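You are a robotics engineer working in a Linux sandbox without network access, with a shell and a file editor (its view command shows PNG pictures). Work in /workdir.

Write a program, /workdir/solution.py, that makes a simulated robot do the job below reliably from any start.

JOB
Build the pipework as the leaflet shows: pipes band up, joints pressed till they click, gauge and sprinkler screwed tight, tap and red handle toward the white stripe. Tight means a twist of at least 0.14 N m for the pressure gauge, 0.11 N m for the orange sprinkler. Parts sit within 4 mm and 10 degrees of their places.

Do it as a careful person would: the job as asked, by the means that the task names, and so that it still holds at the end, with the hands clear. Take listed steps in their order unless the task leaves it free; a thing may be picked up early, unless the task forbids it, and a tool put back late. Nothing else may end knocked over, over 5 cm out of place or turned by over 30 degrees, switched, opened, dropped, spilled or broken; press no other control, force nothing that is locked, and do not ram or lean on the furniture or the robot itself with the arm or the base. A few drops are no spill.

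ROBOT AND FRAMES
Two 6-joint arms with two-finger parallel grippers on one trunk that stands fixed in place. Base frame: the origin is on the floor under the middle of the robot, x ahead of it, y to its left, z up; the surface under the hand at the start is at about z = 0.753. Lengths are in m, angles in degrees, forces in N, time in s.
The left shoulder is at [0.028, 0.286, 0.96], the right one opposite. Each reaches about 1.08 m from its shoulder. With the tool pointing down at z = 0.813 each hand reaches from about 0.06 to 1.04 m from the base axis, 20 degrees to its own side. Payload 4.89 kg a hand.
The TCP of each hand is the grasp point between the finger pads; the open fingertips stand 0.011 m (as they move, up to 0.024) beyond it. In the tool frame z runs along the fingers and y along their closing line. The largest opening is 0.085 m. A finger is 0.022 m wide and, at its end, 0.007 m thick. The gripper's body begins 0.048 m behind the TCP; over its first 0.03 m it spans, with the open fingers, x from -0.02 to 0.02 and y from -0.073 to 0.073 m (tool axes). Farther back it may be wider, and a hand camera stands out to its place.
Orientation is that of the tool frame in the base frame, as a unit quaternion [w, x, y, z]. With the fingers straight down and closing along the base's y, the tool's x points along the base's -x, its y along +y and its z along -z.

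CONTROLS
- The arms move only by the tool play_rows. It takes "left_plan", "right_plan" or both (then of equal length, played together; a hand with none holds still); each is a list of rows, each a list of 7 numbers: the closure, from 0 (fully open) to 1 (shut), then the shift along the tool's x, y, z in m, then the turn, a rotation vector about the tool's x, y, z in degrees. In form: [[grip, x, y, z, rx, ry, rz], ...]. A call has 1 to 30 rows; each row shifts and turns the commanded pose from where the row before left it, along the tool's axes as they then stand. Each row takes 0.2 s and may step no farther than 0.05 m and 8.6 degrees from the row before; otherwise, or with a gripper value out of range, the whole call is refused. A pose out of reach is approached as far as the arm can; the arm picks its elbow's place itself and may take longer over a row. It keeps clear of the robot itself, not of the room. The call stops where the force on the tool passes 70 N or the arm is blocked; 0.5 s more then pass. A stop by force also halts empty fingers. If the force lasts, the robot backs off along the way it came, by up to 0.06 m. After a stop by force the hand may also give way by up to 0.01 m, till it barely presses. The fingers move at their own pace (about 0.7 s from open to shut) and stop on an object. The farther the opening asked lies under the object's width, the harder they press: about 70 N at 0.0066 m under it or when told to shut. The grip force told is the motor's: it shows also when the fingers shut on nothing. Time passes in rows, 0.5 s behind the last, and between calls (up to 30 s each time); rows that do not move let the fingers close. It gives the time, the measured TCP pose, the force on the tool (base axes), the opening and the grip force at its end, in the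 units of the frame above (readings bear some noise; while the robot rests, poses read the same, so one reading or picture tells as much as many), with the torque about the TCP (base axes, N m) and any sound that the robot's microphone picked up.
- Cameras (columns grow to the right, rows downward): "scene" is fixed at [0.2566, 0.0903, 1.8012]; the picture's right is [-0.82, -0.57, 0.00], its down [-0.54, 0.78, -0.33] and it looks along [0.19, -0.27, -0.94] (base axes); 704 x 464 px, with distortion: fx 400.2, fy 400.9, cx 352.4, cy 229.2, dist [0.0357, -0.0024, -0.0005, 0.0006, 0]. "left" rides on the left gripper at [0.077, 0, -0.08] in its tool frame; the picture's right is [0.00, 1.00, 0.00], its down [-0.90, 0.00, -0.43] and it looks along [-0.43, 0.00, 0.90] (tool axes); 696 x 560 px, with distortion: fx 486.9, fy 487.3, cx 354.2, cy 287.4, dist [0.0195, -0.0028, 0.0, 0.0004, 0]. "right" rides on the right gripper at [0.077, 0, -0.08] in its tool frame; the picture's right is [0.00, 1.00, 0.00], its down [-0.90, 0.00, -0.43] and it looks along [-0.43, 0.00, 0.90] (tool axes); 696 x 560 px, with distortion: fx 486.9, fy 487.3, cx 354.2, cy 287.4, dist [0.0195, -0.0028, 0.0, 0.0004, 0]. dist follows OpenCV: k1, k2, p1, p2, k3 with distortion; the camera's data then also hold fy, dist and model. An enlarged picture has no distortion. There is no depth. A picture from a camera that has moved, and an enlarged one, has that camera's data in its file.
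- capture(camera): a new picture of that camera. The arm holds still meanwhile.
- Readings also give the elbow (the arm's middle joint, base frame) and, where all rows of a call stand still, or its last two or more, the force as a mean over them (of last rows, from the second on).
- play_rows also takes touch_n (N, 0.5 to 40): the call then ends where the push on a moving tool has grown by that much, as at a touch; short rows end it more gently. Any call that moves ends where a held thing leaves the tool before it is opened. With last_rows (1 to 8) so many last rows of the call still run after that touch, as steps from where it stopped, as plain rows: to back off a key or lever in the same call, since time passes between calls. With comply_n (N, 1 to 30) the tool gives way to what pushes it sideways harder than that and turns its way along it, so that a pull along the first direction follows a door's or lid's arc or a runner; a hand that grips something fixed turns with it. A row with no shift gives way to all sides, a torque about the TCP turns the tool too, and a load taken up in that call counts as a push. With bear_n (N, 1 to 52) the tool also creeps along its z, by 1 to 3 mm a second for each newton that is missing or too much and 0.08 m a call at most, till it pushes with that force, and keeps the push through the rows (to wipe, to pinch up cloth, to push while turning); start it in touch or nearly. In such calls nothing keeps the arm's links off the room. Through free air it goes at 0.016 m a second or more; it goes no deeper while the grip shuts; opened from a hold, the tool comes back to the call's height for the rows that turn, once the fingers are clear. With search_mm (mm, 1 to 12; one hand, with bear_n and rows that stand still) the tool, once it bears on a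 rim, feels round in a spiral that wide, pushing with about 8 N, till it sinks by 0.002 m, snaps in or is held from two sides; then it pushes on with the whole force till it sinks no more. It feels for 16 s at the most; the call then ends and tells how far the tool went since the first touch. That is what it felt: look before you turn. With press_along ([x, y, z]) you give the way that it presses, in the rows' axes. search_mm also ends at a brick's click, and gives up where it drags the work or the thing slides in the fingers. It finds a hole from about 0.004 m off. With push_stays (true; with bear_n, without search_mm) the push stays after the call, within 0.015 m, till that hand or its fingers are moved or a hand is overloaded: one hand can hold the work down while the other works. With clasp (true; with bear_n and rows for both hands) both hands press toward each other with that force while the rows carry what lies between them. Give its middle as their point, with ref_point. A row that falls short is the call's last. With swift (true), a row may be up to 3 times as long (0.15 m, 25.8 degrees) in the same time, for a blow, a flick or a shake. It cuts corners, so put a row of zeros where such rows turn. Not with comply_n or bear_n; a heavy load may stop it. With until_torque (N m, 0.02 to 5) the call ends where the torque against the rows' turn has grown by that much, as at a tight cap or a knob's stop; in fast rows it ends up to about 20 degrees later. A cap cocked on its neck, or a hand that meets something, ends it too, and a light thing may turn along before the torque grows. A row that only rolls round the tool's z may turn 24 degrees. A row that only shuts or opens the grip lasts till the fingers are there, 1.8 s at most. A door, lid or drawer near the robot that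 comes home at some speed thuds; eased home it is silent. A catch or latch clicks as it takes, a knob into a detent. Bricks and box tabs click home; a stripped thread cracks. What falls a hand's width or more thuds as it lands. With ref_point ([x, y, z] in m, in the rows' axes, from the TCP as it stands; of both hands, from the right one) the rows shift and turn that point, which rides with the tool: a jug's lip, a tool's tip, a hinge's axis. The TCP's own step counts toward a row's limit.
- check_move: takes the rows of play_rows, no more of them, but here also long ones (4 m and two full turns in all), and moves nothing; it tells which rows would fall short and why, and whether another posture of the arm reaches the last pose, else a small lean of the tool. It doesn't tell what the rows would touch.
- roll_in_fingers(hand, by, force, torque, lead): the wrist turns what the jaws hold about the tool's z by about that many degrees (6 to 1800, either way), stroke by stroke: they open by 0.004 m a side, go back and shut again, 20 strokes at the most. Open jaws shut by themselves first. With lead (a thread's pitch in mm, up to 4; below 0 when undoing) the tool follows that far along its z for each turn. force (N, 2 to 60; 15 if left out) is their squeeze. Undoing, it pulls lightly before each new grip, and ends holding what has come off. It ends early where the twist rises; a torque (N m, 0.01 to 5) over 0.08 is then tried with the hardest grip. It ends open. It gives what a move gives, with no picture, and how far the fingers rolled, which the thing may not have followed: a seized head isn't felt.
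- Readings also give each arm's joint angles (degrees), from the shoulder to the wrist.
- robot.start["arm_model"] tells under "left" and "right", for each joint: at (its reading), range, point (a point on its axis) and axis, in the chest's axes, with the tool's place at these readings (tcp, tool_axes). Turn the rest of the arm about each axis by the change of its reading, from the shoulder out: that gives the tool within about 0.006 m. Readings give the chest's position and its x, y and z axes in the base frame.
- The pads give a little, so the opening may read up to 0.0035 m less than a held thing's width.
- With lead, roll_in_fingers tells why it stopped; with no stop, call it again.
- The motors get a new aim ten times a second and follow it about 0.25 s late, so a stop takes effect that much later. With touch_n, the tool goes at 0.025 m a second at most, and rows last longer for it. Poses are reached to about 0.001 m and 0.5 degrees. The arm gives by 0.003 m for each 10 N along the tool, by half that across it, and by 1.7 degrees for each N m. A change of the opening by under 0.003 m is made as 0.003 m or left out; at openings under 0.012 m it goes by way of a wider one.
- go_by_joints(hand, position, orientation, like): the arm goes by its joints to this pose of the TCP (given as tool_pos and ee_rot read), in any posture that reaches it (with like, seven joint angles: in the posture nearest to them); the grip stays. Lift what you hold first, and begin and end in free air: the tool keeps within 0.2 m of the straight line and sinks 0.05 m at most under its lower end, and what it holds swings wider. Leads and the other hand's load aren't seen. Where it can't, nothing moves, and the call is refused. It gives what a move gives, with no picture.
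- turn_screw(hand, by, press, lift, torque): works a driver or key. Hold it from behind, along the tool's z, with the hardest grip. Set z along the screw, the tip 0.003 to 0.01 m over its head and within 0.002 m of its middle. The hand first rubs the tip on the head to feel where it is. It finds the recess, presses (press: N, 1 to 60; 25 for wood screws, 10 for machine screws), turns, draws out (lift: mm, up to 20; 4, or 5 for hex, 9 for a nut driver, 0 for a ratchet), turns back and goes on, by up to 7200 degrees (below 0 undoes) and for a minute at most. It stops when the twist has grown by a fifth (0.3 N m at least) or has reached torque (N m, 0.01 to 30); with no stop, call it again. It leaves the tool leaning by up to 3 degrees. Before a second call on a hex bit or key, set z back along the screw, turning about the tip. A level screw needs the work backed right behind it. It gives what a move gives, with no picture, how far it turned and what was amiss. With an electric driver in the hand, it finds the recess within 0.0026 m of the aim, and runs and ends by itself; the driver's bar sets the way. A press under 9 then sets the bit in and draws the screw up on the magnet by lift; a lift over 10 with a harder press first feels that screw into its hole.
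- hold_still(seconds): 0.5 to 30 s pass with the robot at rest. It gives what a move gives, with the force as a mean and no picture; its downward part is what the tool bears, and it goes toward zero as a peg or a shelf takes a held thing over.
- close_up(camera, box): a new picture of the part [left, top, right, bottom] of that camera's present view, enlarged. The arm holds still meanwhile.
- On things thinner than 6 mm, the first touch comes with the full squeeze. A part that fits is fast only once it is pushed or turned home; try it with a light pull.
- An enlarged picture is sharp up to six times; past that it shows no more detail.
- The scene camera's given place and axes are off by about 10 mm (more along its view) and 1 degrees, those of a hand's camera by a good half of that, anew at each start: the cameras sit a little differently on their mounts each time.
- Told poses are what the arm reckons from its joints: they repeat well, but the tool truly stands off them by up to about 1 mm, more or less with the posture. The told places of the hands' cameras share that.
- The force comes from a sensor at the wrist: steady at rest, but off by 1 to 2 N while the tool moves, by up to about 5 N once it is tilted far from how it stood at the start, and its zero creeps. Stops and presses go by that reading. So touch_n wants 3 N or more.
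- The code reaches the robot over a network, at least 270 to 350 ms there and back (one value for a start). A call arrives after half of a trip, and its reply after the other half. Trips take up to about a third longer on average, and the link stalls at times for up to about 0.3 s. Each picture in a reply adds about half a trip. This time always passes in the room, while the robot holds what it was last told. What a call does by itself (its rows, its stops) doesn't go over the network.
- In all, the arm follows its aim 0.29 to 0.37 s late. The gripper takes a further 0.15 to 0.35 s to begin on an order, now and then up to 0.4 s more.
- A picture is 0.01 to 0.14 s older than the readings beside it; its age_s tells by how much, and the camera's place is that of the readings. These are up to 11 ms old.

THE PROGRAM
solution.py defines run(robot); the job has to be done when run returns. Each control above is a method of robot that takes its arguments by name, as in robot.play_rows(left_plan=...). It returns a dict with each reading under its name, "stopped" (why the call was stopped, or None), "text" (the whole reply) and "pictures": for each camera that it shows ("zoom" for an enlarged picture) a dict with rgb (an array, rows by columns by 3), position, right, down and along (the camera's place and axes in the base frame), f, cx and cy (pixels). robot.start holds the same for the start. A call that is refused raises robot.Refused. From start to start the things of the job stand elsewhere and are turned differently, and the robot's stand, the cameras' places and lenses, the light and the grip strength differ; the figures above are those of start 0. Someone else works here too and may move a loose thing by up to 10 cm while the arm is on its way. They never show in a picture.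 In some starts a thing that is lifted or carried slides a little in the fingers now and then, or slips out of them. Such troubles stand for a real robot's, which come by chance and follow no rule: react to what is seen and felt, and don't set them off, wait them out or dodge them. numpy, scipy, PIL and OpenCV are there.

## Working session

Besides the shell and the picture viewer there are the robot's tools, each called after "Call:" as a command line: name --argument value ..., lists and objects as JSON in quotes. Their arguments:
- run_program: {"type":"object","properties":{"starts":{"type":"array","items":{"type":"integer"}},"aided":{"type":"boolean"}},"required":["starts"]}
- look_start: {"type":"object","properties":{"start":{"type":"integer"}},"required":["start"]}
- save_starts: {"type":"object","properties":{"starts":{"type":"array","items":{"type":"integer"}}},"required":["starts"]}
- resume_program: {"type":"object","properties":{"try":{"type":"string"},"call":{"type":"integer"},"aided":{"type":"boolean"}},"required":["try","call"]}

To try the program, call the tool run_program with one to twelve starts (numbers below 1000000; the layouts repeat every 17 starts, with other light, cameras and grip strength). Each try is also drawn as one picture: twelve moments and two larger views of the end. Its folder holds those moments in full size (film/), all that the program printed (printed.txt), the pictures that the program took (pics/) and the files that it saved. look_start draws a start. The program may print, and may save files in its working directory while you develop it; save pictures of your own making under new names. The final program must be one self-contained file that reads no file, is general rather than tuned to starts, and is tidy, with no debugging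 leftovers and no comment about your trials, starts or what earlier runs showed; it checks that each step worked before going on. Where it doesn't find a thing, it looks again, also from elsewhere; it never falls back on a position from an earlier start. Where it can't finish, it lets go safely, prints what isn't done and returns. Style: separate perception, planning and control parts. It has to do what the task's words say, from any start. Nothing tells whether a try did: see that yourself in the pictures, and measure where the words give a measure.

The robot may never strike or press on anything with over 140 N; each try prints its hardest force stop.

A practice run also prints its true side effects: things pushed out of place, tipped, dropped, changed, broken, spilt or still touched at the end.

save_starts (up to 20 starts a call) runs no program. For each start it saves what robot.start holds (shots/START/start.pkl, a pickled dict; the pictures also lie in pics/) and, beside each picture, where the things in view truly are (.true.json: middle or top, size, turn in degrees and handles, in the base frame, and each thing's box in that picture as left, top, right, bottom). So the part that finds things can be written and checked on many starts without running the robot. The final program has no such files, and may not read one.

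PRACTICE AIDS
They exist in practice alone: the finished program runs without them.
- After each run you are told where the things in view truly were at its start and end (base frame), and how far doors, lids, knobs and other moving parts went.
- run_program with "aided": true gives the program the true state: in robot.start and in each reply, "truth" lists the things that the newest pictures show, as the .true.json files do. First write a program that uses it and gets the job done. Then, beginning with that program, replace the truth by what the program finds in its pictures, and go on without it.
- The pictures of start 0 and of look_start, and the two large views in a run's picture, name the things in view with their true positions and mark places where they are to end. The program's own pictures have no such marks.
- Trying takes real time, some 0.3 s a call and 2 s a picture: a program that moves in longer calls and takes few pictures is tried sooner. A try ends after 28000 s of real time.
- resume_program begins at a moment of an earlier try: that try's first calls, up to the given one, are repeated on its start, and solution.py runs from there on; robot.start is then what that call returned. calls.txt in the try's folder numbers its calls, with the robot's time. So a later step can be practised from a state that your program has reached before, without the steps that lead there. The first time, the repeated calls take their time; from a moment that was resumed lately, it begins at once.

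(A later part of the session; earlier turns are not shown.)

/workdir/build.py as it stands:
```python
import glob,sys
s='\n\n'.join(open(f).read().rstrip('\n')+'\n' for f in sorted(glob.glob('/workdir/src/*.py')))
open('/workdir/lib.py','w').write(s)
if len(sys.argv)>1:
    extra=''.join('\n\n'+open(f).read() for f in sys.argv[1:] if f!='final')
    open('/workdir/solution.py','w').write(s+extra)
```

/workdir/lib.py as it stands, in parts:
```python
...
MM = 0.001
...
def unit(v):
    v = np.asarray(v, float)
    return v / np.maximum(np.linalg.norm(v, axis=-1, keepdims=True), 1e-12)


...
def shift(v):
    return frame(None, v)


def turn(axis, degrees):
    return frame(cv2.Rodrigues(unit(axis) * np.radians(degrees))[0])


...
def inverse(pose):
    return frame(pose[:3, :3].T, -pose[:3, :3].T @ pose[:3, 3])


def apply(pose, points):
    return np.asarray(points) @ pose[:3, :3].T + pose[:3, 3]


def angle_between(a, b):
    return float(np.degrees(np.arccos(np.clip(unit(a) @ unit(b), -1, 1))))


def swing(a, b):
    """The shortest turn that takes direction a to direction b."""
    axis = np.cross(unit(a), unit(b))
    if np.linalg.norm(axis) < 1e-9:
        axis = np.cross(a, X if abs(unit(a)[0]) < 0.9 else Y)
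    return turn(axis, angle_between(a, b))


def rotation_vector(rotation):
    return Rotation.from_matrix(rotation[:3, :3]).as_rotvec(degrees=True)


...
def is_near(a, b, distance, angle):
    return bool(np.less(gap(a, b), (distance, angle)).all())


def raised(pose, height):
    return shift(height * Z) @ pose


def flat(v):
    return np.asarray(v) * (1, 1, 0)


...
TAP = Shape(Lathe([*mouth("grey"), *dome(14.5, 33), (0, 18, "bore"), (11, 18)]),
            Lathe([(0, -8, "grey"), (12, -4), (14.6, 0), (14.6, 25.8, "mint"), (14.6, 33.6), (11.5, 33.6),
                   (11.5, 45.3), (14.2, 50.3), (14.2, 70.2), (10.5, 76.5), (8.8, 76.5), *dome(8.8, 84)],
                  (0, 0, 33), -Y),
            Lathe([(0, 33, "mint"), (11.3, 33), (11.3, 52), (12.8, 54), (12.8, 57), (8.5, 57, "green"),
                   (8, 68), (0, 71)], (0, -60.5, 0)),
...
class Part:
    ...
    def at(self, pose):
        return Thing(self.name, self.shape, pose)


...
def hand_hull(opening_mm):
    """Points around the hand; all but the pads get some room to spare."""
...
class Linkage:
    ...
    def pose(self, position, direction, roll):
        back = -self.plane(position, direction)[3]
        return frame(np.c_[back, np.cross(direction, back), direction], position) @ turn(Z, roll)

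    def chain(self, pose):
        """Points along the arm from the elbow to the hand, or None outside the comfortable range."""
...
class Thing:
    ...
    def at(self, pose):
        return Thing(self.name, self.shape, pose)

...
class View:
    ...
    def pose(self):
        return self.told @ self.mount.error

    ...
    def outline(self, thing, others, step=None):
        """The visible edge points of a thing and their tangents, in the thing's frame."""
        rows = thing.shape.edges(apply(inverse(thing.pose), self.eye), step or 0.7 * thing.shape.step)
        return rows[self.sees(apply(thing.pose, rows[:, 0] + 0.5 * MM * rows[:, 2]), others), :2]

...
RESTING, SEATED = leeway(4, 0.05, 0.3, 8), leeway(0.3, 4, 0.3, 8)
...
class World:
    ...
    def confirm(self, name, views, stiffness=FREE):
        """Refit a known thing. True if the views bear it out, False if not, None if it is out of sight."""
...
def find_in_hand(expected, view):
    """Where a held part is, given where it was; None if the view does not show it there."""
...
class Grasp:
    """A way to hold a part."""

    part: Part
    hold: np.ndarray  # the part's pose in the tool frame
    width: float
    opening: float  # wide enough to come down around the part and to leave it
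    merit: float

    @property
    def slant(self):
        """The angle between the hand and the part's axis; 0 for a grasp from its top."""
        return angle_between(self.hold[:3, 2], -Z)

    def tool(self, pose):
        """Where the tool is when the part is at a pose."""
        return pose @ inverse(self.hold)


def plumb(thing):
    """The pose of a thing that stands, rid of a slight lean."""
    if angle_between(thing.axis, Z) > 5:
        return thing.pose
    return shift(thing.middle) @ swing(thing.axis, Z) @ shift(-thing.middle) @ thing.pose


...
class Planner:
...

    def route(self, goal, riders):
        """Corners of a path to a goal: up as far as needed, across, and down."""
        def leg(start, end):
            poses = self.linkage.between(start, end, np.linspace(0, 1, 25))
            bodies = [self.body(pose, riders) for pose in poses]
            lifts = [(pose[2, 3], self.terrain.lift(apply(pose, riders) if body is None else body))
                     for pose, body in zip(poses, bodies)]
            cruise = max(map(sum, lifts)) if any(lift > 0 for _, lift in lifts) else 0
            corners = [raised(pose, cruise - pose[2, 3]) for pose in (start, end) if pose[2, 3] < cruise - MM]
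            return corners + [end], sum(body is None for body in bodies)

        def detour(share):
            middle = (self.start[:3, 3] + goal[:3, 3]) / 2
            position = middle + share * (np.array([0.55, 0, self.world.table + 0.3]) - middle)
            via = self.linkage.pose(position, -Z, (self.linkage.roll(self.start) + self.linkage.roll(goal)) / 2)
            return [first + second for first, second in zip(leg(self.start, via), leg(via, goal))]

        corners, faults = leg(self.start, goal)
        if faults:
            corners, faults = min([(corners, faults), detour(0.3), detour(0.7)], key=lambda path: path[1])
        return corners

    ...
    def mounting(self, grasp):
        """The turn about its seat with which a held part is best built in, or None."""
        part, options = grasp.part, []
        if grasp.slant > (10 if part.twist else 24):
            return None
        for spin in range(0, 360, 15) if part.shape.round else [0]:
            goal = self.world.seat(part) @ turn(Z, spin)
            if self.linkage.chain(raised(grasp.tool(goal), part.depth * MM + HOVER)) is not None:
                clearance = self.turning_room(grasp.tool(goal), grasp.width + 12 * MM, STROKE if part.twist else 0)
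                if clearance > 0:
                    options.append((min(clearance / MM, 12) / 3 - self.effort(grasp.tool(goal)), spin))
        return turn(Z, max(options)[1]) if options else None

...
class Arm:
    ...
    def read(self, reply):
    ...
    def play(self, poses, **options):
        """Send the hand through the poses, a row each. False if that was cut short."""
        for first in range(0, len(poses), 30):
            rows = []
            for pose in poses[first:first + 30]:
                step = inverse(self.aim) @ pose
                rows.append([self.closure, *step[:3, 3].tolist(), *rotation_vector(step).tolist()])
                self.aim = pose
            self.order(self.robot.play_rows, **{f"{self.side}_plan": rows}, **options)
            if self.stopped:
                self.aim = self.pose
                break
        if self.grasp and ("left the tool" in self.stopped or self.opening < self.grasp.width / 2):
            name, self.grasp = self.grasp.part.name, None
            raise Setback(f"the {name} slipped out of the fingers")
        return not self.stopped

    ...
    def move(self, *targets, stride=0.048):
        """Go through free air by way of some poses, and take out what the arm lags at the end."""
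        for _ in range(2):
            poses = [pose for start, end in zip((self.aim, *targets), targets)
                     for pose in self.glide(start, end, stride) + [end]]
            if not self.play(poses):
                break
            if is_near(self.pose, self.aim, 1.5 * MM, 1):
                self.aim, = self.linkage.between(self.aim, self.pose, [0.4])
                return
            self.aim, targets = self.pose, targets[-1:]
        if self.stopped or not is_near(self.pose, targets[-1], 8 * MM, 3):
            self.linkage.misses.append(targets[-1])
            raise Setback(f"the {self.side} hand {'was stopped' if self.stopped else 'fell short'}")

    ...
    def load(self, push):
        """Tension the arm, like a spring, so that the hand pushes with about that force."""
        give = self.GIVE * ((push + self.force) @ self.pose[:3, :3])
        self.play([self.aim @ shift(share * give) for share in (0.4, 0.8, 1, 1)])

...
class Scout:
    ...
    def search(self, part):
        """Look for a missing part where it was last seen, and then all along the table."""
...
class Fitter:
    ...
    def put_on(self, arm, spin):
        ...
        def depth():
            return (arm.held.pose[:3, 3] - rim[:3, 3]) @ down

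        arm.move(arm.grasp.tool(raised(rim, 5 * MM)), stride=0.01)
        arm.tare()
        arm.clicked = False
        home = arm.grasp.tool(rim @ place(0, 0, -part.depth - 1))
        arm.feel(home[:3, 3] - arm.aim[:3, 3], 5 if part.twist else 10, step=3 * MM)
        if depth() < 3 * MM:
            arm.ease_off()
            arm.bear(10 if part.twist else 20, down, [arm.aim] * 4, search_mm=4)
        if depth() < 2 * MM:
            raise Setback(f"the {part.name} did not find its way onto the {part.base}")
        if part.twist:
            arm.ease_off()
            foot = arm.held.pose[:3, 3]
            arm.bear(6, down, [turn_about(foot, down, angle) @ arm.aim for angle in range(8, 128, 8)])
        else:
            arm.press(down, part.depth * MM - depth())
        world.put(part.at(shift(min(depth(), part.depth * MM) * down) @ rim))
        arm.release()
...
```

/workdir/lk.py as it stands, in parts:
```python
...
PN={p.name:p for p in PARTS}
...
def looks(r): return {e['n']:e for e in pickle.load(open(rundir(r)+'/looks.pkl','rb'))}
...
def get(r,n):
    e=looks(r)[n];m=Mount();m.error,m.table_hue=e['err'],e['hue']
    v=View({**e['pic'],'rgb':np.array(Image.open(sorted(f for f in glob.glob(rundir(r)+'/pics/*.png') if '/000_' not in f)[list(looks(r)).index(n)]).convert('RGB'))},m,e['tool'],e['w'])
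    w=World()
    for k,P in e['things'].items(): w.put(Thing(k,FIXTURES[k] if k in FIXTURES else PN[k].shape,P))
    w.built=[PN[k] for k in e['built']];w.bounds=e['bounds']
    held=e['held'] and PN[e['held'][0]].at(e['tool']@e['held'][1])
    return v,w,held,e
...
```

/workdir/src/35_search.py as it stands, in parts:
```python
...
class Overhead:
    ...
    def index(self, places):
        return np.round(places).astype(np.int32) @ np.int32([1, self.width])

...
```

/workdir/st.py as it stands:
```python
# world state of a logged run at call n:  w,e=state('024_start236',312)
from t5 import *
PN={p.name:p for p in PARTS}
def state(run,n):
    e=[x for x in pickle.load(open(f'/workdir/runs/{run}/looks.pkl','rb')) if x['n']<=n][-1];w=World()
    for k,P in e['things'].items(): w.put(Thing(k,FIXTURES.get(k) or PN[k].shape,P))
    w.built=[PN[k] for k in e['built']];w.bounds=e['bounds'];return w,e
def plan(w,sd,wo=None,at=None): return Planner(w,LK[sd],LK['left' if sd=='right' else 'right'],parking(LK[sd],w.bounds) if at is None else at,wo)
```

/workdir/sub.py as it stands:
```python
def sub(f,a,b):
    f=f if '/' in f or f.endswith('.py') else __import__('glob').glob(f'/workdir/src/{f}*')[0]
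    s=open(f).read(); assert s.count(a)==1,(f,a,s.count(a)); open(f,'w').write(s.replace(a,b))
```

Call:
run_program --starts '[271,305,265]' --aided true

```text
start 271: the program ran to its end; ended at 1428 s after 525 calls; force stops 0; side effects: none; picture: runs/030_start271/film.png
truly, at the start (base frame, m): pipe header middle [0.646, 0.101, 0.78], turned -138.0 degrees; red-banded pipe middle [0.506, 0.333, 0.8], turned -94.0 degrees; white stop valve middle [0.721, -0.161, 0.793], turned -86.0 degrees; yellow-banded pipe middle [0.515, 0.473, 0.79], turned -94.0 degrees; elbow tap middle [0.702, -0.298, 0.813], turned -86.0 degrees; blue-banded pipe middle [0.606, 0.326, 0.795], turned -94.0 degrees; threaded socket middle [0.522, -0.206, 0.764], turned 10.0 degrees; pressure gauge middle [0.651, -0.166, 0.78], turned -86.0 degrees; green-banded pipe middle [0.615, 0.466, 0.815], turned -94.0 degrees; white reducer middle [0.484, -0.309, 0.763], turned 170.0 degrees; thin riser pipe middle [0.611, 0.396, 0.797], turned -94.0 degrees; orange sprinkler middle [0.662, -0.227, 0.778], turned 150.0 degrees; black-banded pipe middle [0.511, 0.403, 0.807], turned -94.0 degrees; pipe end cap middle [0.576, -0.172, 0.773], turned -86.0 degrees; pipe board middle [0.561, 0.4, 0.762], turned -94.0 degrees; fittings board middle [0.661, -0.236, 0.773], turned -86.0 degrees
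truly, at the end (base frame, m): pipe header middle [0.645, 0.1, 0.78], turned -138.0 degrees; red-banded pipe middle [0.728, 0.176, 0.834], turned -108.0 degrees; white stop valve middle [0.724, 0.184, 0.887], turned -152.0 degrees; yellow-banded pipe middle [0.729, 0.176, 0.93], turned -137.0 degrees; elbow tap middle [0.627, 0.228, 0.786], turned 118.0 degrees; pressure gauge middle [0.672, 0.125, 0.891], turned -68.0 degrees; green-banded pipe middle [0.617, 0.075, 0.849], turned -137.0 degrees; white reducer middle [0.617, 0.075, 0.908], turned -103.0 degrees; orange sprinkler middle [0.617, 0.075, 0.994], turned -69.0 degrees; pipe end cap middle [0.561, 0.025, 0.884], turned -63.0 degrees
Trying afresh: the tap did not find its way onto the yellow pipe.
Trying afresh: the tap did not find its way onto the yellow pipe.
Trying afresh: the tap did not find its way onto the yellow pipe.
Trying afresh: the tap did not find its way onto the yellow pipe.
Trying afresh: the tap did not find its way onto the yellow pipe.
Trying afresh: the tap did not find its way onto the yellow pipe.
Trying afresh: the tap did not find its way onto the yellow pipe.
Trying afresh: the tap did not find its way onto the yellow pipe.
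Stopping: the tap could not be built in.
Not built in: tap.

start 305: the simulator could not run this start; take another

start 265: the program ran to its end; ended at 1046 s after 406 calls; force stops 0; side effects: none; picture: runs/030_start265/film.png
truly, at the start (base frame, m): pipe header middle [0.583, 0.145, 0.776], turned 176.0 degrees; red-banded pipe middle [0.432, 0.321, 0.795], turned -78.0 degrees; white stop valve middle [0.664, -0.066, 0.788], turned -78.0 degrees; yellow-banded pipe middle [0.403, 0.458, 0.785], turned -78.0 degrees; elbow tap middle [0.663, -0.204, 0.809], turned -78.0 degrees; blue-banded pipe middle [0.53, 0.342, 0.79], turned -78.0 degrees; threaded socket middle [0.676, -0.12, 0.77], turned -173.0 degrees; pressure gauge middle [0.596, -0.08, 0.775], turned -78.0 degrees; green-banded pipe middle [0.501, 0.479, 0.81], turned -78.0 degrees; white reducer middle [0.618, -0.265, 0.766], turned -1.0 degrees; thin riser pipe middle [0.516, 0.41, 0.793], turned -78.0 degrees; orange sprinkler middle [0.461, -0.214, 0.759], turned 87.0 degrees; black-banded pipe middle [0.418, 0.39, 0.803], turned -78.0 degrees; pipe end cap middle [0.522, -0.095, 0.768], turned -78.0 degrees; pipe board middle [0.467, 0.4, 0.758], turned -78.0 degrees; fittings board middle [0.615, -0.148, 0.769], turned -78.0 degrees
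truly, at the end (base frame, m): pipe header middle [0.583, 0.145, 0.776], turned 176.0 degrees; red-banded pipe middle [0.695, 0.136, 0.829], turned -94.0 degrees; white stop valve middle [0.696, 0.146, 0.882], turned 175.0 degrees; yellow-banded pipe middle [0.695, 0.136, 0.925], turned -124.0 degrees; elbow tap middle [0.699, 0.185, 0.972], turned 175.0 degrees; blue-banded pipe middle [0.62, 0.142, 0.824], turned -88.0 degrees; threaded socket middle [0.62, 0.142, 0.86], turned 91.0 degrees; pressure gauge middle [0.62, 0.142, 0.887], turned -59.0 degrees; green-banded pipe middle [0.546, 0.148, 0.844], turned -125.0 degrees; white reducer middle [0.546, 0.148, 0.903], turned 110.0 degrees; thin riser pipe middle [0.546, 0.148, 0.945], turned -109.0 degrees; orange sprinkler middle [0.546, 0.148, 0.99], turned 60.0 degrees; black-banded pipe middle [0.471, 0.154, 0.837], turned -109.0 degrees; pipe end cap middle [0.471, 0.154, 0.879], turned -50.0 degrees
Trying afresh: the tap slipped out of the fingers.
The pipework is built.
```

```bash
cd /workdir && n=$(grep -n "pick tap" runs/030_start271/log.txt | head -1 | cut -d: -f1); sed -n "$((n)),$((n+17))p" runs/030_start271/log.txt | cut -c1-150; tail -n +$((n+18)) runs/030_start271/log.txt | grep "in hand\|search_mm" | cut -c1-140 | head -8; python3 - <<'E'
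import pickle
L=pickle.load(open('runs/030_start271/looks.pkl','rb'));o=None
for e in L:
    v=e['T'].get('white stop valve')
    if v and v['yaw']!=o: o=v['yaw'];print(e['n'],v['centre'],o,v['tilt'],e['held'] and e['held'][0])
E
```

```text
370   930 pick tap right merit 5.9 slant 0 w 29.1 open 43
371   936    . r 21  [751.4 -294.5 883.2] j6 -5 w43.3 F [-0 -0 0] T [0.06 -0.07 -0.03]    
372   936   confirm tap True 0.63 [701.6 -297.3 810.4] t2 err[-0.4 0.7 -2.6] T1
373   938    . r 2  [750.0 -293.7 877.8] j6 -5 w43.3 F [0 -0 0] T [0.07 -0.01 -0.01]    
374   942    . r 14 {'touch_n': 6} [750.4 -293.7 809.4] j6 -5 w43.3 F [-0 0 -0] T [0.06 -0.06 -0.01]    
375   944    . r 2  [750.4 -293.7 809.3] j6 -5 w28.9 F [-1 0 1] T [0.04 0.01 -0.02]    
376   945    . r 4  [750.3 -293.8 836.6] j6 -5 w28.9 F [-1 0 -2] T [0.02 -0.16 -0.05]    
376   945 set_down tap [698.5 -238.3 759.8] t3
377   948    . r 7  [700.8 -237.4 813.4] j6 -6 w28.9 F [-0 0 -1] T [0.06 -0.11 -0.02]    
378   948   in hand tap 0.69 mid[0.3 -0.4 -0.8] foot[-0.6 -0.1 -2.1] rot[0.0 -1.5 -0.3] [652.6 -246.1 818.0] t2 err[-0.4 -0.1 -2.0] T2
379   950    . r 3  [700.9 -237.6 794.8] j6 -5 w28.9 F [0 0 -1] T [0.02 0.00 -0.02]    
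380   952    . r 8 {'touch_n': 3.5} [701.4 -237.5 790.0] j6 -5 w28.9 F [-0 0 1] T [0.03 -0.14 -0.01] stopped in row 7 (right hand): the force on the t
381   954    . r 2  [700.7 -237.7 790.1] j6 -5 w43.7 F [-0 0 1] T [-0.02 -0.04 -0.01]    
382   956    . r 4  [701.0 -237.6 820.1] j6 -5 w43.7 F [-1 -0 1] T [0.02 -0.05 -0.03]    
382   956 pick tap left merit 2.5 slant 14 w 29.1 open 43
383   961    . r 18  [386.9 -404.2 1200.5] j6 -2 w43.7 F [-1 -0 1] T [0.03 -0.08 -0.02]    
384   962    . r 2  [385.6 -403.1 1200.6] j6 -1 w43.7 F [-0 -0 1] T [0.04 -0.02 -0.03]    
385   968    . l 30  [687.1 -218.8 1055.0] j6 48 w43.3 F [-0 -0 0] T [0.00 -0.03 -0.01]   OUT OF REACH 
395   986   in hand tap 0.61 mid[0.1 0.9 -2.2] foot[-0.2 2.8 -2.6] rot[-0.9 -0.5 -1.8] [695.9 212.8 1016.1] t0 err[-0.1 0.8 0.1] T3
398  1007    . l 4 {'bear_n': 20, 'search_mm': 4} [722.2 176.7 994.5] j6 -43 w28.9 F [2 1 5] T [-0.14 -0.14 0.01]    
410  1038   in hand tap 0.63 mid[0.0 -0.6 -0.8] foot[-0.1 -0.8 -0.9] rot[0.0 -0.2 0.3] [694.4 212.3 1014.7] t0 err[-0.6 0.3 0.7] T4
413  1059    . l 4 {'bear_n': 20, 'search_mm': 4} [723.2 178.0 994.9] j6 -42 w28.9 F [-1 0 3] T [-0.09 -0.05 0.01]    
425  1090   in hand tap 0.61 mid[-0.0 -0.0 0.4] foot[-0.1 -0.2 0.3] rot[0.1 -0.1 0.1] [694.6 212.4 1013.9] t0 err[-0.4 0.4 0.9] T4
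428  1111    . l 4 {'bear_n': 20, 'search_mm': 4} [723.7 177.9 994.8] j6 -42 w28.9 F [-2 -0 6] T [-0.14 -0.05 0.01]    
441  1143   in hand tap 0.61 mid[0.0 -0.1 0.5] foot[-0.0 0.3 0.5] rot[0.1 -0.1 -0.7] [694.9 211.4 1013.6] t0 err[-0.1 0.4 0.6] T4
444  1164    . l 4 {'bear_n': 20, 'search_mm': 4} [722.3 176.3 994.7] j6 -43 w28.9 F [1 0 6] T [-0.17 -0.11 0.00]    
3 [0.721, -0.161, 0.793] -86.0 0 None
114 [0.721, 0.184, 0.927] -138.0 0 valve
356 [0.722, 0.183, 0.887] -139.0 0 None
403 [0.722, 0.183, 0.887] -141.0 1 tap
417 [0.722, 0.183, 0.887] -143.0 1 tap
433 [0.723, 0.183, 0.887] -144.0 1 tap
449 [0.723, 0.183, 0.887] -145.0 1 tap
464 [0.723, 0.184, 0.887] -146.0 1 tap
479 [0.723, 0.184, 0.887] -148.0 2 tap
496 [0.723, 0.184, 0.887] -149.0 0 tap
511 [0.724, 0.184, 0.887] -152.0 1 tap
```

```bash
cd /workdir && awk '$1>=386 && $1<=400' runs/030_start271/log.txt | cut -c1-140; grep -n "def fit" -A42 src/30_vision.py | cut -d- -f2- | cut -c1-125;  grep -n "def leeway" -A5 src/*.py | cut -d- -f3-; grep -n "^FREE\|^FINE\|^WIDE\|FINE =" src/*.py
```

```text
386   969    . l 1  [687.2 -218.6 1055.1] j6 48 w43.3 F [-0 -0 1] T [0.00 -0.01 -0.01]    
387   971    . l 7  [695.4 -239.0 873.3] j6 50 w43.3 F [-0 -0 0] T [0.00 0.00 0.01]    
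388   971   confirm tap True 0.60 [653.1 -246.8 795.6] t3 err[0.1 -0.8 -1.4] T3
389   973    . l 2  [695.4 -238.9 867.1] j6 50 w43.3 F [0 -1 1] T [0.04 0.02 -0.01]    
390   977    . l 15 {'touch_n': 6} [695.4 -239.3 795.0] j6 50 w43.3 F [-0 0 -0] T [0.01 0.00 0.00]    
391   978    . l 2  [695.4 -239.3 795.2] j6 50 w28.9 F [-1 0 -0] T [-0.04 -0.15 -0.01]    
392   980    . l 4  [695.4 -239.3 822.8] j6 50 w28.9 F [0 1 -2] T [-0.04 -0.04 -0.03]    
392   980 put_on tap home tcp z 974.0
393   982    . l 24  [694.3 -239.2 1004.3] j6 50 w28.9 F [-0 1 -1] T [-0.05 -0.04 -0.01]   OUT OF REACH 
394   986    . l 13  [724.4 179.8 1013.5] j6 -41 w28.9 F [0 0 -2] T [-0.01 -0.04 0.00]    
395   986   in hand tap 0.61 mid[0.1 0.9 -2.2] foot[-0.2 2.8 -2.6] rot[-0.9 -0.5 -1.8] [695.9 212.8 1016.1] t0 err[-0.1 0.8 0.1] T3
395   986   confirm header True 0.53 [644.9 99.3 781.2] t0 err[-0.1 -0.7 1.2] T0
395   986   sight_base [0.0 0.0 0.0 0.0 0.0 0.0]
396   988    . l 3  [722.1 177.7 995.1] j6 -43 w28.9 F [-0 -0 0] T [-0.01 -0.09 0.02]    
397   990    . l 9 {'touch_n': 10} [722.8 177.5 994.9] j6 -43 w28.9 F [0 0 0] T [-0.06 -0.06 -0.03] stopped in row 4 (left hand): the force 
398  1007    . l 4 {'bear_n': 20, 'search_mm': 4} [722.2 176.7 994.5] j6 -43 w28.9 F [2 1 5] T [-0.14 -0.14 0.01]    
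398  1007 recover SETBACK the tap did not find its way onto the yellow pipe
399  1009    . l 4  [721.9 176.9 994.7] j6 -43 w28.9 F [1 -0 3] T [-0.10 -0.11 0.00]    
400  1010    . l 4  [721.8 176.7 1022.6] j6 -43 w28.9 F [0 1 -2] T [-0.06 -0.02 -0.02]    
183:def fit(thing, views, others=(), stiffness=FREE, reaches=COARSE):
    """The thing, moved so that its edges lie on those in the views."""
    first = thing
    for round_, reach in enumerate(reaches):
        if round_ % 2 == 0:
            outlines = [(view, view.outline(thing, others)) for view in views]
        terms = [edge_equations(view, thing, outline, reach * MM)
                 for view, outline in outlines if len(outline) > 5]
        if not terms:
            break
        jacobian, _, *measured = (np.concatenate(column) for column in zip(*terms))
        drift = np.r_[thing.middle - first.middle, np.radians(rotation_vector(thing.pose @ inverse(first.pose)))]
        step = solve_robustly(jacobian, *measured, stiffness, drift)
        if thing.shape.round:
            step[3:] -= (step[3:] @ thing.axis) * thing.axis
        thing = thing.at(nudge(step, thing.middle) @ thing.pose)
    return thing
src/30_vision.py:174:def leeway(across, height, tilt, spin):
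    """Prior stiffness of a pose that may be off by so many mm and degrees."""
    return np.diag(np.r_[np.array([across, across, height]) * MM, np.radians([tilt, tilt, spin])] ** -2)


FREE, STANDING = leeway(4, 4, 8, 8), leeway(4, 4, 0.001, 8)
src/30_vision.py:179:FREE, STANDING = leeway(4, 4, 8, 8), leeway(4, 4, 0.001, 8)
src/30_vision.py:180:WIDE, COARSE, FINE = (9, 8, 7, 6, 5, 5, 4, 4, 3, 3, 2, 1), (5, 4, 3, 2.5, 2, 1.5, 1, 1), (2, 1.5, 1, 0.7, 0.7)
```

```bash
cd /workdir && sed -n '/def outline/,/^def leeway/p' src/30_vision.py | grep -v '^$'; grep -n "def contains" -A4 src/30_vision.py; grep -n "def sees" -A9 src/30_vision.py;  grep -n "def project" -A5 src/30_vision.py
```

```text
    def outline(self, thing, others, step=None):
        """The visible edge points of a thing and their tangents, in the thing's frame."""
        rows = thing.shape.edges(apply(inverse(thing.pose), self.eye), step or 0.7 * thing.shape.step)
        return rows[self.sees(apply(thing.pose, rows[:, 0] + 0.5 * MM * rows[:, 2]), others), :2]
    def across(self, points, tangents):
        """Pixels of edge points, and the picture directions across those edges."""
        pixels = self.project(points)
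        along = unit(self.project(points + 0.5 * MM * tangents) - pixels)
        return pixels, along[:, ::-1] * (1, -1)
    def nearest_edges(self, pixels, normals, reach):
        """How far along each normal the likeliest edge lies, and how clear it is (0 to 1)."""
        taps = np.arange(-np.ceil(reach) - 2, np.ceil(reach) + 3)
        line = pixels[:, None] + taps[:, None] * normals[:, None]
        aside = (normals[:, ::-1] * (1.5, -1.5))[:, None]
        left, middle, right = (sample(self.tone, line + k * aside) for k in (-1, 0, 1))
        profile = (left + middle + right) / 3
        slope = np.linalg.norm(profile[:, 2:] - profile[:, :-2], axis=2)
        before, here, after = slope[:, :-2], slope[:, 1:-1], slope[:, 2:]
        askew = np.linalg.norm(right - left, axis=2)[:, 2:-2]
        clarity = here ** 2 / (here ** 2 + 2 * askew ** 2 + 0.06 ** 2) * (here >= before) * (here > after)
        offsets = taps[2:-2] + 0.5 * (after - before) / np.maximum(2 * here - before - after, 1e-6)
        best = np.argmax(clarity * np.exp(-(taps[2:-2] / reach) ** 2), 1)[:, None]
        return np.take_along_axis(offsets, best, 1)[:, 0], np.take_along_axis(clarity, best, 1)[:, 0]
def sample(image, pixels):
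    """Picture values at a (rows, columns, 2) array of pixel places."""
    return cv2.remap(image, np.asarray(pixels, np.float32), None, cv2.INTER_LINEAR,
                     borderMode=cv2.BORDER_REPLICATE)
def hue_of(tones):
    """Logarithms of red to green, of blue to green, and of the brightness."""
    levels = np.log(np.exp(tones) - 32)
    return np.c_[levels[:, ::2] - levels[:, 1:2], levels.max(1)]
def edge_equations(view, thing, outline, reach, guide=None):
    """Linear equations that tie a small move of the thing, or of the camera, to the edges that
    the view shows. A guide, the thing's pose in the camera's frame, stands in for those edges."""
    points = apply(thing.pose, outline[:, 0])
    pixels, normals = view.across(points, outline[:, 1] @ thing.pose[:3, :3].T)
    seen = apply(inverse(view.pose), points)
    reach = float(np.clip(reach * view.focal[0] / np.median(seen[:, 2]), 1.5, 30))
    offsets, clarity = view.nearest_edges(pixels, normals, reach)
    if guide is not None:
        offsets = ((view.project(apply(view.pose @ guide, outline[:, 0])) - pixels) * normals).sum(1)
        clarity = np.ones_like(clarity)
    pull = normals * view.focal / seen[:, 2:]
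    pull = np.c_[pull, -(pull * seen[:, :2]).sum(1) / seen[:, 2]]
    of_camera = -np.c_[pull, np.cross(seen, pull)]
    pull = pull @ view.pose[:3, :3].T
    of_thing = np.c_[pull, np.cross(points - thing.middle, pull)]
    return of_thing, of_camera, np.clip(offsets, -60, 60), clarity, np.full(len(points), 0.4 * reach)
def solve_robustly(jacobian, offsets, clarity, scale, stiffness, drift):
    """A step that explains the offsets, discounting outliers and held back by a prior."""
    step = np.zeros(jacobian.shape[1])
    for tightness in (0.6, 1.0, 1.5):
        weights = clarity / (1 + (tightness * (offsets - jacobian @ step) / scale) ** 2)
        weighted = jacobian.T * weights
        step = np.linalg.solve(weighted @ jacobian + stiffness, weighted @ offsets - stiffness @ drift)
    return step
def nudge(step, centre):
    return shift(centre + step[:3]) @ frame(cv2.Rodrigues(step[3:])[0]) @ shift(-centre)
def leeway(across, height, tilt, spin):
90:    def contains(self, pixels, border=7):
91-        return ((pixels > border) & (pixels < self.size - 1 - border)).all(-1)
92-
93-    def sees(self, points, others):
94-        seen = self.contains(self.project(points))
93:    def sees(self, points, others):
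94-        seen = self.contains(self.project(points))
95-        for other in (*others, *self.load):
96-            seen[seen] = ~other.hides(points[seen], self.eye)
97-        points, eye = apply(inverse(self.tool), points), apply(inverse(self.tool), self.eye)
98-        for solid in hand_solids(self.opening_mm)[:10]:
99-            seen[seen] = ~solid.hides(points[seen], eye)
100-        return seen
101-
102-    def outline(self, thing, others, step=None):
86:    def project(self, points):
87-        seen = apply(inverse(self.pose), points) @ self.lens.T
88-        return seen[..., :2] / np.maximum(seen[..., 2:], 1e-3)
89-
90-    def contains(self, pixels, border=7):
91-        return ((pixels > border) & (pixels < self.size - 1 - border)).all(-1)
```

```bash
cd /workdir && export OMP_NUM_THREADS=1 && cat > t14.py <<'E'
# tap in-hand fit against truth, for several weightings
import lib
from lk import *
import os
def truepose(e,sign):
    q=e['T']['elbow tap'];t=PN['tap'].at(turn(Z,q['yaw'])@turn(X,sign*q['tilt']));return shift(np.array(q['centre'])-t.middle)@t.pose
cases=[]
for f in sorted(glob.glob('runs/02[1-5]*/looks.pkl')+glob.glob('runs/030*/looks.pkl')):
    r=f.split('/')[1];L=list(looks(r).values())
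    for a,b in zip(L,L[1:]):
        if not a['held'] and b['held'] and b['held'][0]=='tap' and angle_between(b['held'][1][:3,2],-Z)<20 and 'elbow tap' in b['T'] and b['T']['elbow tap']['tilt']<6:
            v,w,_,_=get(r,a['n']);w.confirm('tap',[v],RESTING);t=w['tap'];v,w,h,e=get(r,b['n']);u=h.at(h.pose@inverse(shift(t.middle)@swing(t.axis,Z)@shift(-t.middle)@t.pose)@t.pose)
            sign=np.sign(u.pose[2,1]) or 1;cases.append((r,v,h,u,truepose(e,sign),np.linalg.norm(u.points-v.eye,axis=1).min()))
def rep(name,res):
    E=np.array([np.r_[(t.pose[:3,3]-c[4][:3,3])@c[4][:3,:3]/MM,rotation_vector(inverse(c[4])@t.pose)] if t else np.full(6,np.nan) for t,c in zip(res,cases)])
    near=np.array([c[5]<.032 for c in cases])
    print(name,'none',np.isnan(E[:,0]).sum(),'mean',np.nanmean(E,0).round(1),'sd',np.nanstd(E,0).round(1),'maxlat',np.nanmax(np.hypot(E[:,0],E[:,1])).round(1),'near',np.hypot(E[near,0],E[near,1]).round(1),E[near,2].round(1))
print(len(cases));rep('plumbed',[c[2] for c in cases]);rep('leaning',[c[3] for c in cases])
rep('old fit',[find_in_hand(c[2],c[1]) for c in cases]);rep('lean fit',[find_in_hand(c[3],c[1]) for c in cases])
_ee=lib.edge_equations
for D,p in ((.1,2),(.1,4),(.15,4)):
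    def ee(view,thing,outline,*a,**k):
        A,B,o,c,s=_ee(view,thing,outline,*a,**k);d=apply(inverse(view.pose)@thing.pose,outline[:,0])[:,2];return A,B,o,c*np.minimum(1,d/D)**p,s
    lib.edge_equations=ee;rep(f'w{D},{p}',[find_in_hand(c[3],c[1]) for c in cases])
E
timeout 570 python3 t14.py
```

```text
46
plumbed none 0 mean [-0.  -0.1 -2.3 -0.6  0.  -0.1] sd [0.7 0.9 1.7 1.6 0.2 0.7] maxlat 2.5 near [0.9 0.7 1.2 0.8 1.8] [-3.  -2.6  2.  -3.8  0.5]
leaning none 0 mean [-0.   0.4 -1.5  0.3  0.  -0.1] sd [0.7 1.3 2.4 2.6 0.2 0.7] maxlat 6.4 near [1.7 0.4 1.1 0.2 0.5] [-1.5 -1.6 -0.6 -2.5 -2.1]
old fit none 0 mean [-0.2  0.4 -0.9  0.5  0.   0.1] sd [0.8 0.6 1.  0.7 0.3 0.6] maxlat 3.6 near [1.5 0.7 0.7 0.2 3.6] [ 0.1 -2.1 -0.5 -1.7  3. ]
lean fit none 0 mean [-0.1  0.4 -0.9  0.5  0.  -0. ] sd [0.7 0.7 0.9 0.6 0.3 0.5] maxlat 2.2 near [2.2 0.5 0.6 0.1 0.3] [ 1.1 -1.6 -2.6 -1.6 -0.4]
w0.1,2 none 18 mean [-0.2  0.7 -0.8  0.9  0.1 -0. ] sd [0.5 0.5 1.  0.6 0.2 0.6] maxlat 1.7 near [nan nan nan nan nan] [nan nan nan nan nan]
w0.1,4 none 38 mean [-0.4  0.9 -1.4  1.   0.2 -0.2] sd [0.5 0.6 1.2 0.8 0.2 0.9] maxlat 1.5 near [nan nan nan nan nan] [nan nan nan nan nan]
w0.15,4 none 45 mean [-0.7  1.1 -0.9 -1.1  0.5 -2.1] sd [0. 0. 0. 0. 0. 0.] maxlat 1.3 near [nan nan nan nan nan] [nan nan nan nan nan]
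```

```bash
cd /workdir && export OMP_NUM_THREADS=1 && sed -n '/^def agreement/,/^def best_of/p' src/35_search.py | grep -v '^$'; python3 - <<'E'
s=open('t14.py').read()
s=s.replace("            sign=np","            if angle_between(t.axis,Z)>5: u=h\n            sign=np")
s=s[:s.index('_ee=')].replace("rep('old fit',[find_in_hand(c[2],c[1]) for c in cases]);","")+'''
_ee=lib.edge_equations
for D,p in ((.1,2),(.1,4),(.15,4)):
    def ee(view,thing,outline,*a,**k):
        A,B,o,c,s=_ee(view,thing,outline,*a,**k);d=apply(inverse(view.pose)@thing.pose,outline[:,0])[:,2];return A,B,o,c*(np.minimum(1,d/D)**p if sys._getframe(1).f_code.co_name=='fit' else 1),s
    lib.edge_equations=ee;rep(f'w{D},{p}',[find_in_hand(c[3],c[1]) for c in cases]);rep(f'  plumbed',[find_in_hand(c[2],c[1]) for c in cases])
'''
open('t14.py','w').write(s)
E
timeout 570 python3 t14.py
```

```text
def agreement(thing, views, others=(), trust=0.0):
    """How well the views bear out a thing's edges and colours (0 to 1); None if it is out of sight.
    The colours count as matching at least as far as it is trusted to be that thing."""
    edges, colours, hues = [], [], []
    points, normals = thing.points, thing.shape.normals @ thing.pose[:3, :3].T
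    for view in views:
        outline = view.outline(thing, others)
        facing = np.flatnonzero((unit(view.eye - points) * normals).sum(1) > 0.25)
        facing = facing[view.sees(points[facing] + MM * normals[facing], [thing, *others])]
        if len(outline) > 12 and len(facing) > 12:
            _, _, offsets, clarity, scale = edge_equations(view, thing, outline, 1.5 * MM)
            edges.append(clarity * np.exp(-(0.7 * offsets / scale) ** 2))
            colours.append(thing.shape.colours[facing])
            hues.append(hue_of(sample(view.tone, view.project(points[facing])[None])[0]) - view.mount.table_hue)
    if sum(map(len, edges)) < 40:
        return None
    colours, hues = np.concatenate(colours), np.concatenate(hues)
    matches = [likeness(colour, hues[colours == colour]).mean()
               for colour in HUES if (colours == colour).sum() > 8] or [0.5]
    return float(np.concatenate(edges).mean() * max(trust, (np.mean(matches) * min(matches)) ** 0.25))
@functools.cache
def sketch(shape, azimuth, elevation):
    """A few of the edges, and of the skin points of each colour, that show from one direction."""
    eye = shape.middle + 0.35 * (turn(Z, azimuth) @ turn(Y, -elevation))[:3, 0]
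    shuffled = np.random.default_rng(0).permutation
    facing = shuffled(np.flatnonzero((unit(eye - shape.points) * shape.normals).sum(1) > 0.3))[:400]
    facing = facing[~shape.hides(shape.points[facing] + MM * shape.normals[facing], eye)]
    skin = {colour: shape.points[facing[shape.colours[facing] == colour][:14]] for colour in HUES}
    return (shuffled(shape.edges(eye, 1.4 * shape.step))[:70],
            {colour: points for colour, points in skin.items() if len(points) > 5})
class Overhead:
    """A view redrawn as a map of a level plane, with its edges split by direction."""
    def __init__(self, view, low, high, level, cell):
        self.eye, self.low, self.level, self.cell = view.eye, low[:2], level, cell
        x, y = np.meshgrid(np.arange(low[0], high[0], cell), np.arange(low[1], high[1], cell))
        pixels = view.project(np.dstack([x, y, np.full_like(x, level)]))
        blur = 0.4 * cell * view.focal[0] / (view.eye[2] - level)
        tone = sample(cv2.GaussianBlur(view.tone, (0, 0), blur), pixels)
        fingers = np.zeros(view.size[::-1], np.uint8)
        for solid in hand_solids(view.opening_mm)[:10]:
            corners = view.project(apply(view.tool, solid.corners())).astype(np.int32)
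            cv2.fillConvexPoly(fingers, cv2.convexHull(corners), 1)
        self.unseen = (~view.contains(pixels, 2) | (sample(fingers, pixels) > 0)).ravel()
        self.width, self.hue, self.colours = x.shape[1], hue_of(tone.reshape(-1, 3)) - view.mount.table_hue, {}
        dy, dx = (slope.reshape(-1, 3) for slope in np.gradient(tone, axis=(0, 1)))
        xx, xy, yy = (dx * dx).sum(1), (dx * dy).sum(1), (dy * dy).sum(1)
        angles = np.arange(DIRECTIONS, dtype=np.float32)[:, None] * np.pi / DIRECTIONS
        along = np.cos(angles) ** 2 * xx + np.sin(2 * angles) * xy + np.sin(angles) ** 2 * yy
        self.edges = (xx + yy - along) / (xx + yy + 3 * along + 0.05 ** 2)
        self.edges[:, self.unseen] = 0.3
    def places(self, points):
        drop = (self.eye[2] - self.level) / np.maximum(self.eye[2] - points[..., 2:], MM)
        return (self.eye[:2] + (points[..., :2] - self.eye[:2]) * drop - self.low) / self.cell
    def index(self, places):
        return np.round(places).astype(np.int32) @ np.int32([1, self.width])
    def colour(self, name):
        if name not in self.colours:
            self.colours[name] = np.where(self.unseen, np.float32(0.4), likeness(name, self.hue))
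        return self.colours[name]
    def match(self, shape, pose, middles):
        """How well the shape, turned as in pose, matches with its middle at each of some nearby places."""
        sight = apply(inverse(pose), self.eye) - shape.middle
        azimuth, elevation = heading(sight), 90 - angle_between(sight, Z)
        centre = self.places(apply(pose, shape.middle))
        if shape.round:
            pose, azimuth = pose @ turn(Z, azimuth), 0
        edges, skin = sketch(shape, 20 * round(azimuth / 20), 6 * round(elevation / 6))
        starts = self.index(self.places(middles))[:, None]
        places = self.places(apply(pose, edges[:, 0]))
        along = self.places(apply(pose, edges[:, 0] + MM * edges[:, 1])) - places
        layers = np.round(np.arctan2(along[:, 1], along[:, 0]) * DIRECTIONS / np.pi).astype(int) % DIRECTIONS
        outline = self.edges.take(starts + self.index(places - centre) + layers * len(self.hue), mode="clip")
        matches = [self.colour(name).take(starts + self.index(self.places(apply(pose, points)) - centre),
                                          mode="clip").mean(1) for name, points in skin.items()]
        return outline.mean(1) * np.sqrt(np.mean(matches, axis=0))
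def scan(thing, turns, spots, views, others=(), count=1):
    """The likeliest few poses of a thing that rests, turned in one of some ways, on one of the spots."""
    shape = thing.shape
    heights = [-apply(rotation, shape.points - shape.middle)[:, 2].min() for rotation in turns]
    margin, level = 1.5 * shape.radius + 0.03, np.median(spots[:, 2]) + np.median(heights)
    maps = [Overhead(view, spots.min(0) - margin, spots.max(0) + margin, level, grain(shape) / 2) for view in views]
    seen = np.array([view.sees(spots + np.median(heights) * Z, others) for view in views])
    tile_size = (45 * grain(shape), 45 * grain(shape), 5 * MM)
    tiles = np.unique((spots - spots.min(0)) // tile_size, axis=0, return_inverse=True)[1].ravel()
    scores = np.zeros((len(turns), len(spots)))
    for tile in range(tiles.max() + 1):
        for overhead, visible in zip(maps, seen):
            here = np.flatnonzero((tiles == tile) & visible)
            for k, (rotation, height) in enumerate(zip(turns, heights) if len(here) else ()):
                middles = spots[here] + height * Z
                pose = shift(middles.mean(0)) @ rotation @ shift(-shape.middle)
                scores[k, here] += overhead.match(shape, pose, middles)
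    scores /= seen.sum(0) + 0.3
    found, axes = [], np.array([rotation[:3, 2] for rotation in turns])
    for _ in range(count):
        k, spot = np.unravel_index(scores.argmax(), scores.shape)
        found.append(thing.at(shift(spots[spot] + heights[k] * Z) @ turns[k] @ shift(-shape.middle)))
        alike = axes @ axes[k] > 0.75 if shape.round else [gap(turns[k], other)[1] < 40 for other in turns]
        scores[np.ix_(alike, np.linalg.norm(spots - spots[spot], axis=1) < 0.7 * shape.radius)] = 0
    return found
def grain(shape):
    """How finely a search for the shape has to step."""
    return max(3 * MM, shape.radius / 22)
def spins(shape, rotation=np.eye(4)):
    """A rotation turned about the vertical in steps fine enough for a search."""
    lever = shape.radius * (np.hypot(*rotation[:2, 2]) if shape.round else 1)
    return [turn(Z, 360 * f) @ rotation for f in spread(2 * np.pi * lever, 2.7 * grain(shape))]
def resting_turns(shape):
    """The ways in which a part may stand, lean or lie."""
    if shape.round:
        leans = [turn(X, tilt) for tilt in ((0, 22, 70, 93, 112, 160, 180) if shape.height < 0.05 else (0, 90))]
    else:
        leans = [np.eye(4)] + [turn(X, 90) @ turn(Z, roll) for roll in (-115, -90, -65, 65, 90, 115, 180)]
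    return [rotation for lean in leans for rotation in spins(shape, lean)]
def grid(centre, reach, step):
    """Points on a level rectangle about a centre."""
    x, y = np.meshgrid(*[np.arange(-half, half + step / 2, step) for half in np.broadcast_to(reach, 2)])
    return centre + np.c_[x.ravel(), y.ravel(), np.zeros(x.size)]
def best_of(things, views, others=(), trust=0.0):
46
plumbed none 0 mean [-0.  -0.  -2.3 -0.6  0.  -0.1] sd [0.7 0.9 1.7 1.6 0.2 0.7] maxlat 2.5 near [0.9 0.7 1.2 0.8 1.8] [-3.  -2.6  2.  -3.8  0.5]
leaning none 0 mean [-0.   0.4 -1.6  0.2  0.  -0.1] sd [0.7 0.7 1.  0.9 0.2 0.7] maxlat 2.2 near [1.7 0.4 1.1 0.2 0.5] [-1.5 -1.6 -0.6 -2.5 -2.1]
lean fit none 0 mean [-0.1  0.5 -0.9  0.5  0.  -0. ] sd [0.7 0.6 0.9 0.5 0.3 0.5] maxlat 2.2 near [2.2 0.5 0.6 0.1 0.3] [ 1.1 -1.6 -2.6 -1.6 -0.4]
w0.1,2 none 0 mean [-0.1  0.8 -0.8  1.   0.  -0. ] sd [0.6 0.6 0.9 0.6 0.2 0.5] maxlat 2.5 near [1.3 1.2 0.6 0.5 0.2] [-0.   0.1 -2.3 -1.5 -1.4]
  plumbed none 0 mean [-0.1  0.6 -0.7  0.9  0.   0.1] sd [0.6 0.6 0.9 0.5 0.2 0.5] maxlat 2.4 near [1.  1.5 1.  0.3 1.1] [-0.9  0.1 -0.8 -1.5  1.2]
w0.1,4 none 0 mean [-0.2  0.9 -0.6  1.3  0.   0. ] sd [0.6 0.6 1.  0.6 0.2 0.6] maxlat 2.7 near [1.7 1.4 0.7 0.8 0.2] [ 1.7  0.9 -2.3 -1.4 -0.8]
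  plumbed none 0 mean [-0.2  0.8 -0.5  1.3  0.   0.1] sd [0.7 0.6 1.  0.6 0.2 0.6] maxlat 2.6 near [1.  1.8 0.8 0.5 2.3] [-0.8  0.6  1.9 -1.4  1.2]
w0.15,4 none 0 mean [-0.2  0.9 -0.7  1.2  0.  -0. ] sd [0.6 0.6 1.  0.6 0.2 0.5] maxlat 2.6 near [1.4 0.8 0.8 0.7 0.5] [-1.   0.7 -1.8 -1.5 -1.6]
  plumbed none 0 mean [-0.2  0.8 -0.7  1.2  0.   0. ] sd [0.6 0.6 1.  0.7 0.2 0.5] maxlat 2.6 near [0.9 1.  0.9 0.4 1.6] [-2.8  0.3  2.  -1.5  0.3]
```

```bash
cd /workdir
python3 - <<'E'
import glob,re
for f in sorted(glob.glob('/workdir/runs/02[2-5]*/log.txt')+glob.glob('/workdir/runs/030*/log.txt')):
    L=[l for l in open(f).read().split('\n') if '] j6' in l]
    o=[(l.split()[0],l.split()[3]+l.split()[4],re.search(r'\[(.*?)\] j6',l).group(1),'next',m.split()[4]) for l,m in zip(L,L[1:]) if 'OUT OF' in l and 'roll' not in l and "'by'" not in l]
    if o: print(f[14:26],len(o),' | '.join(' '.join(x) for x in o[:3]))
E
sed -n '/^class Linkage/,$p' src/25_body.py | grep -v '^$' | sed -n '/def chain/,/def skeleton/p'
```

```text
022_start210 1 94 l22 786.4 -145.6 1019.7 next 3
023_start227 1 91 l22 788.0 -144.9 1018.9 next 3
023_start237 2 384 l30 688.6 -218.3 1053.8 next 7 | 391 l24 692.6 -237.3 1010.9 next 13
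024_start240 137 231 r19 378.5 151.5 935.4 next 5 | 232 r5 378.7 151.5 935.2 next 4 | 240 r30 372.3 189.0 865.1 next 9
024_start244 1 120 l28 785.7 -140.1 1020.2 next 3
025_start238 2 532 r3 524.4 -466.3 854.4 next 2 | 533 r2 524.4 -466.3 854.4 next 4
025_start248 2 286 l3 434.4 34.5 794.4 next 3 | 287 l3 434.4 34.5 794.4 next 4
025_start251 2 363 l26 698.6 -121.1 1036.6 next 5 | 432 r21 847.9 -110.6 976.2 next 14
030_start271 2 385 l30 687.1 -218.8 1055.0 next 1 | 393 l24 694.3 -239.2 1004.3 next 13
    def chain(self, pose):
        """Points along the arm from the elbow to the hand, or None outside the comfortable range."""
        hub, forward, aside, axis = self.plane(pose[:3, 3], pose[:3, 2])
        knuckle = hub - self.outward * axis
        wrist = knuckle - self.offset * aside
        out, up = (wrist - self.root) @ forward, wrist[2] - self.root[2]
        span = np.hypot(out, up)
        if (out < 0.16 or span > self.upper + self.fore - 0.012
                or abs(pose[:3, 2] @ aside) > 0.88 or abs(self.roll(pose)) > ROLL_LIMIT):
            return None
        rise = np.arctan2(up, out) + np.arccos(
            (self.upper ** 2 + span ** 2 - self.fore ** 2) / (2 * self.upper * span))
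        elbow = self.root + self.upper * (np.cos(rise) * forward + np.sin(rise) * Z)
        return np.concatenate([np.linspace(elbow, wrist, 9), np.linspace(wrist, knuckle, 4),
                               np.linspace(knuckle, hub, 3)])
    def skeleton(self, pose):
```

```bash
cd /workdir && export OMP_NUM_THREADS=1 && python3 - <<'E'
from sub import sub
sub('50','''    """The pose of a thing that stands, rid of a slight lean."""
    if angle_between(thing.axis, Z) > 5:''','''    """The pose of a thing that stands, rid of a slight lean; only the tap truly stands askew."""
    if thing.shape is TAP or angle_between(thing.axis, Z) > 5:''')
sub('50','''    merit: float

''','''    merit: float
    failures: int = 0  # how often the part, held so, has missed its base

''')
sub('50','''        if grasp.slant > (10 if part.twist else 24):
''','''        if grasp.slant > (10 if part.twist else 24) or grasp.failures > 1:
''')
sub('50','''    def route(self, goal, riders):''','''    def drawn_in(self, pose):
        """The pose, drawn toward the shoulder as far as the arm needs to reach it."""
        inward = unit(flat(self.linkage.root - pose[:3, 3]))
        nearer = (shift(way * MM * inward) @ pose for way in range(0, 200, 5))
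        return next((option for option in nearer if self.linkage.chain(option) is not None), pose)

    def climb(self, pose, height):
        """Corners of a way up to a height; it bends toward the shoulder where the arm's reach ends."""
        rise = height - pose[2, 3]
        shares = (0.4, 0.7, 1) if self.linkage.chain(raised(pose, rise)) is None else (1,)
        return [self.drawn_in(raised(pose, share * rise)) for share in shares if rise > MM]

    def route(self, goal, riders):''')
sub('50','''            corners = [raised(pose, cruise - pose[2, 3]) for pose in (start, end) if pose[2, 3] < cruise - MM]
            return corners + [end], sum(body is None for body in bodies)''','''            corners = self.climb(start, cruise) + self.climb(end, cruise)[::-1] + [end]
            return corners, sum(body is None for body in bodies)''')
sub('60','''            if self.stopped:
                self.aim = self.pose
                break
        if self.grasp and''','''            if self.stopped:
                self.aim = self.pose
            if self.stopped or not is_near(self.pose, self.aim, 15 * MM, 6):
                break
        if self.grasp and''')
sub('60','''            self.aim, targets = self.pose, targets[-1:]
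''','''            self.aim, targets = self.pose, targets[-1:]
            if np.linalg.norm(flat(targets[-1][:3, 3] - self.position)) > 40 * MM:
                break
''')
sub('70','''[arm.aim] * 4, search_mm=4)
        if depth() < 2 * MM:
''','''[arm.aim] * 4, search_mm=7 if arm.grasp.failures else 4)
        if depth() < 2 * MM:
            arm.grasp.failures += 1
''')
E
python3 build.py dev.py; python3 smoke.py | tail -2; python3 t5.py | awk '{print $1,$2}' | tr '\n' ' '; python3 t5.py 1 16 3; cat > q2.py <<'E'
from st import *
w,e=state('030_start271',395);e0=state('030_start271',388)[1]
H=e['held'][1];start=raised(e0['tool'],-.05)
P=plan(w,'left',at=start)
for c in P.route(e['tool'],np.r_[hand_hull(29),apply(H,TAP.hull)]): print(c[:3,3].round(3),P.linkage.chain(c) is not None)
E
python3 q2.py
```

```text
0 True 1 True 2 True 20 True 4 True 5 True 6 True 7 True 8 True 9 True 10 True 11 True 12 True 13 True 14 True 15 True 16 True 1 True  sock^(m6 t30 s61 w30) redu~(m4 t5 s90 w44) redu^(m5 t35 s62 w29) spri^(m7 t30 s62 w29) tap:r1/s14 5.1s
16 True  valve:r1/s14 sock~(m5 t12 s89 w30) sock^(m5 t50 s40 w30) redu^(m6 t30 s65 w29) tap^(m6 t1 s0 w29) tap:l3/s14 4.5s
[ 0.695 -0.239  0.921] True
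[ 0.685 -0.228  0.994] True
[ 0.668 -0.21   1.067] True
[0.724 0.18  1.067] True
[0.724 0.18  1.014] Truelimit reached, no crash
Traceback (most recent call last):
  File "/workdir/t5.py", line 44, in <module>
    t0=time.time();print(s,*dry(world(s)),f'{time.time()-t0:.1f}s')
                                ~~~~~^^^
  File "/workdir/t5.py", line 9, in world
    w=World();c=C[s]
                ~^^^
KeyError: 3
```

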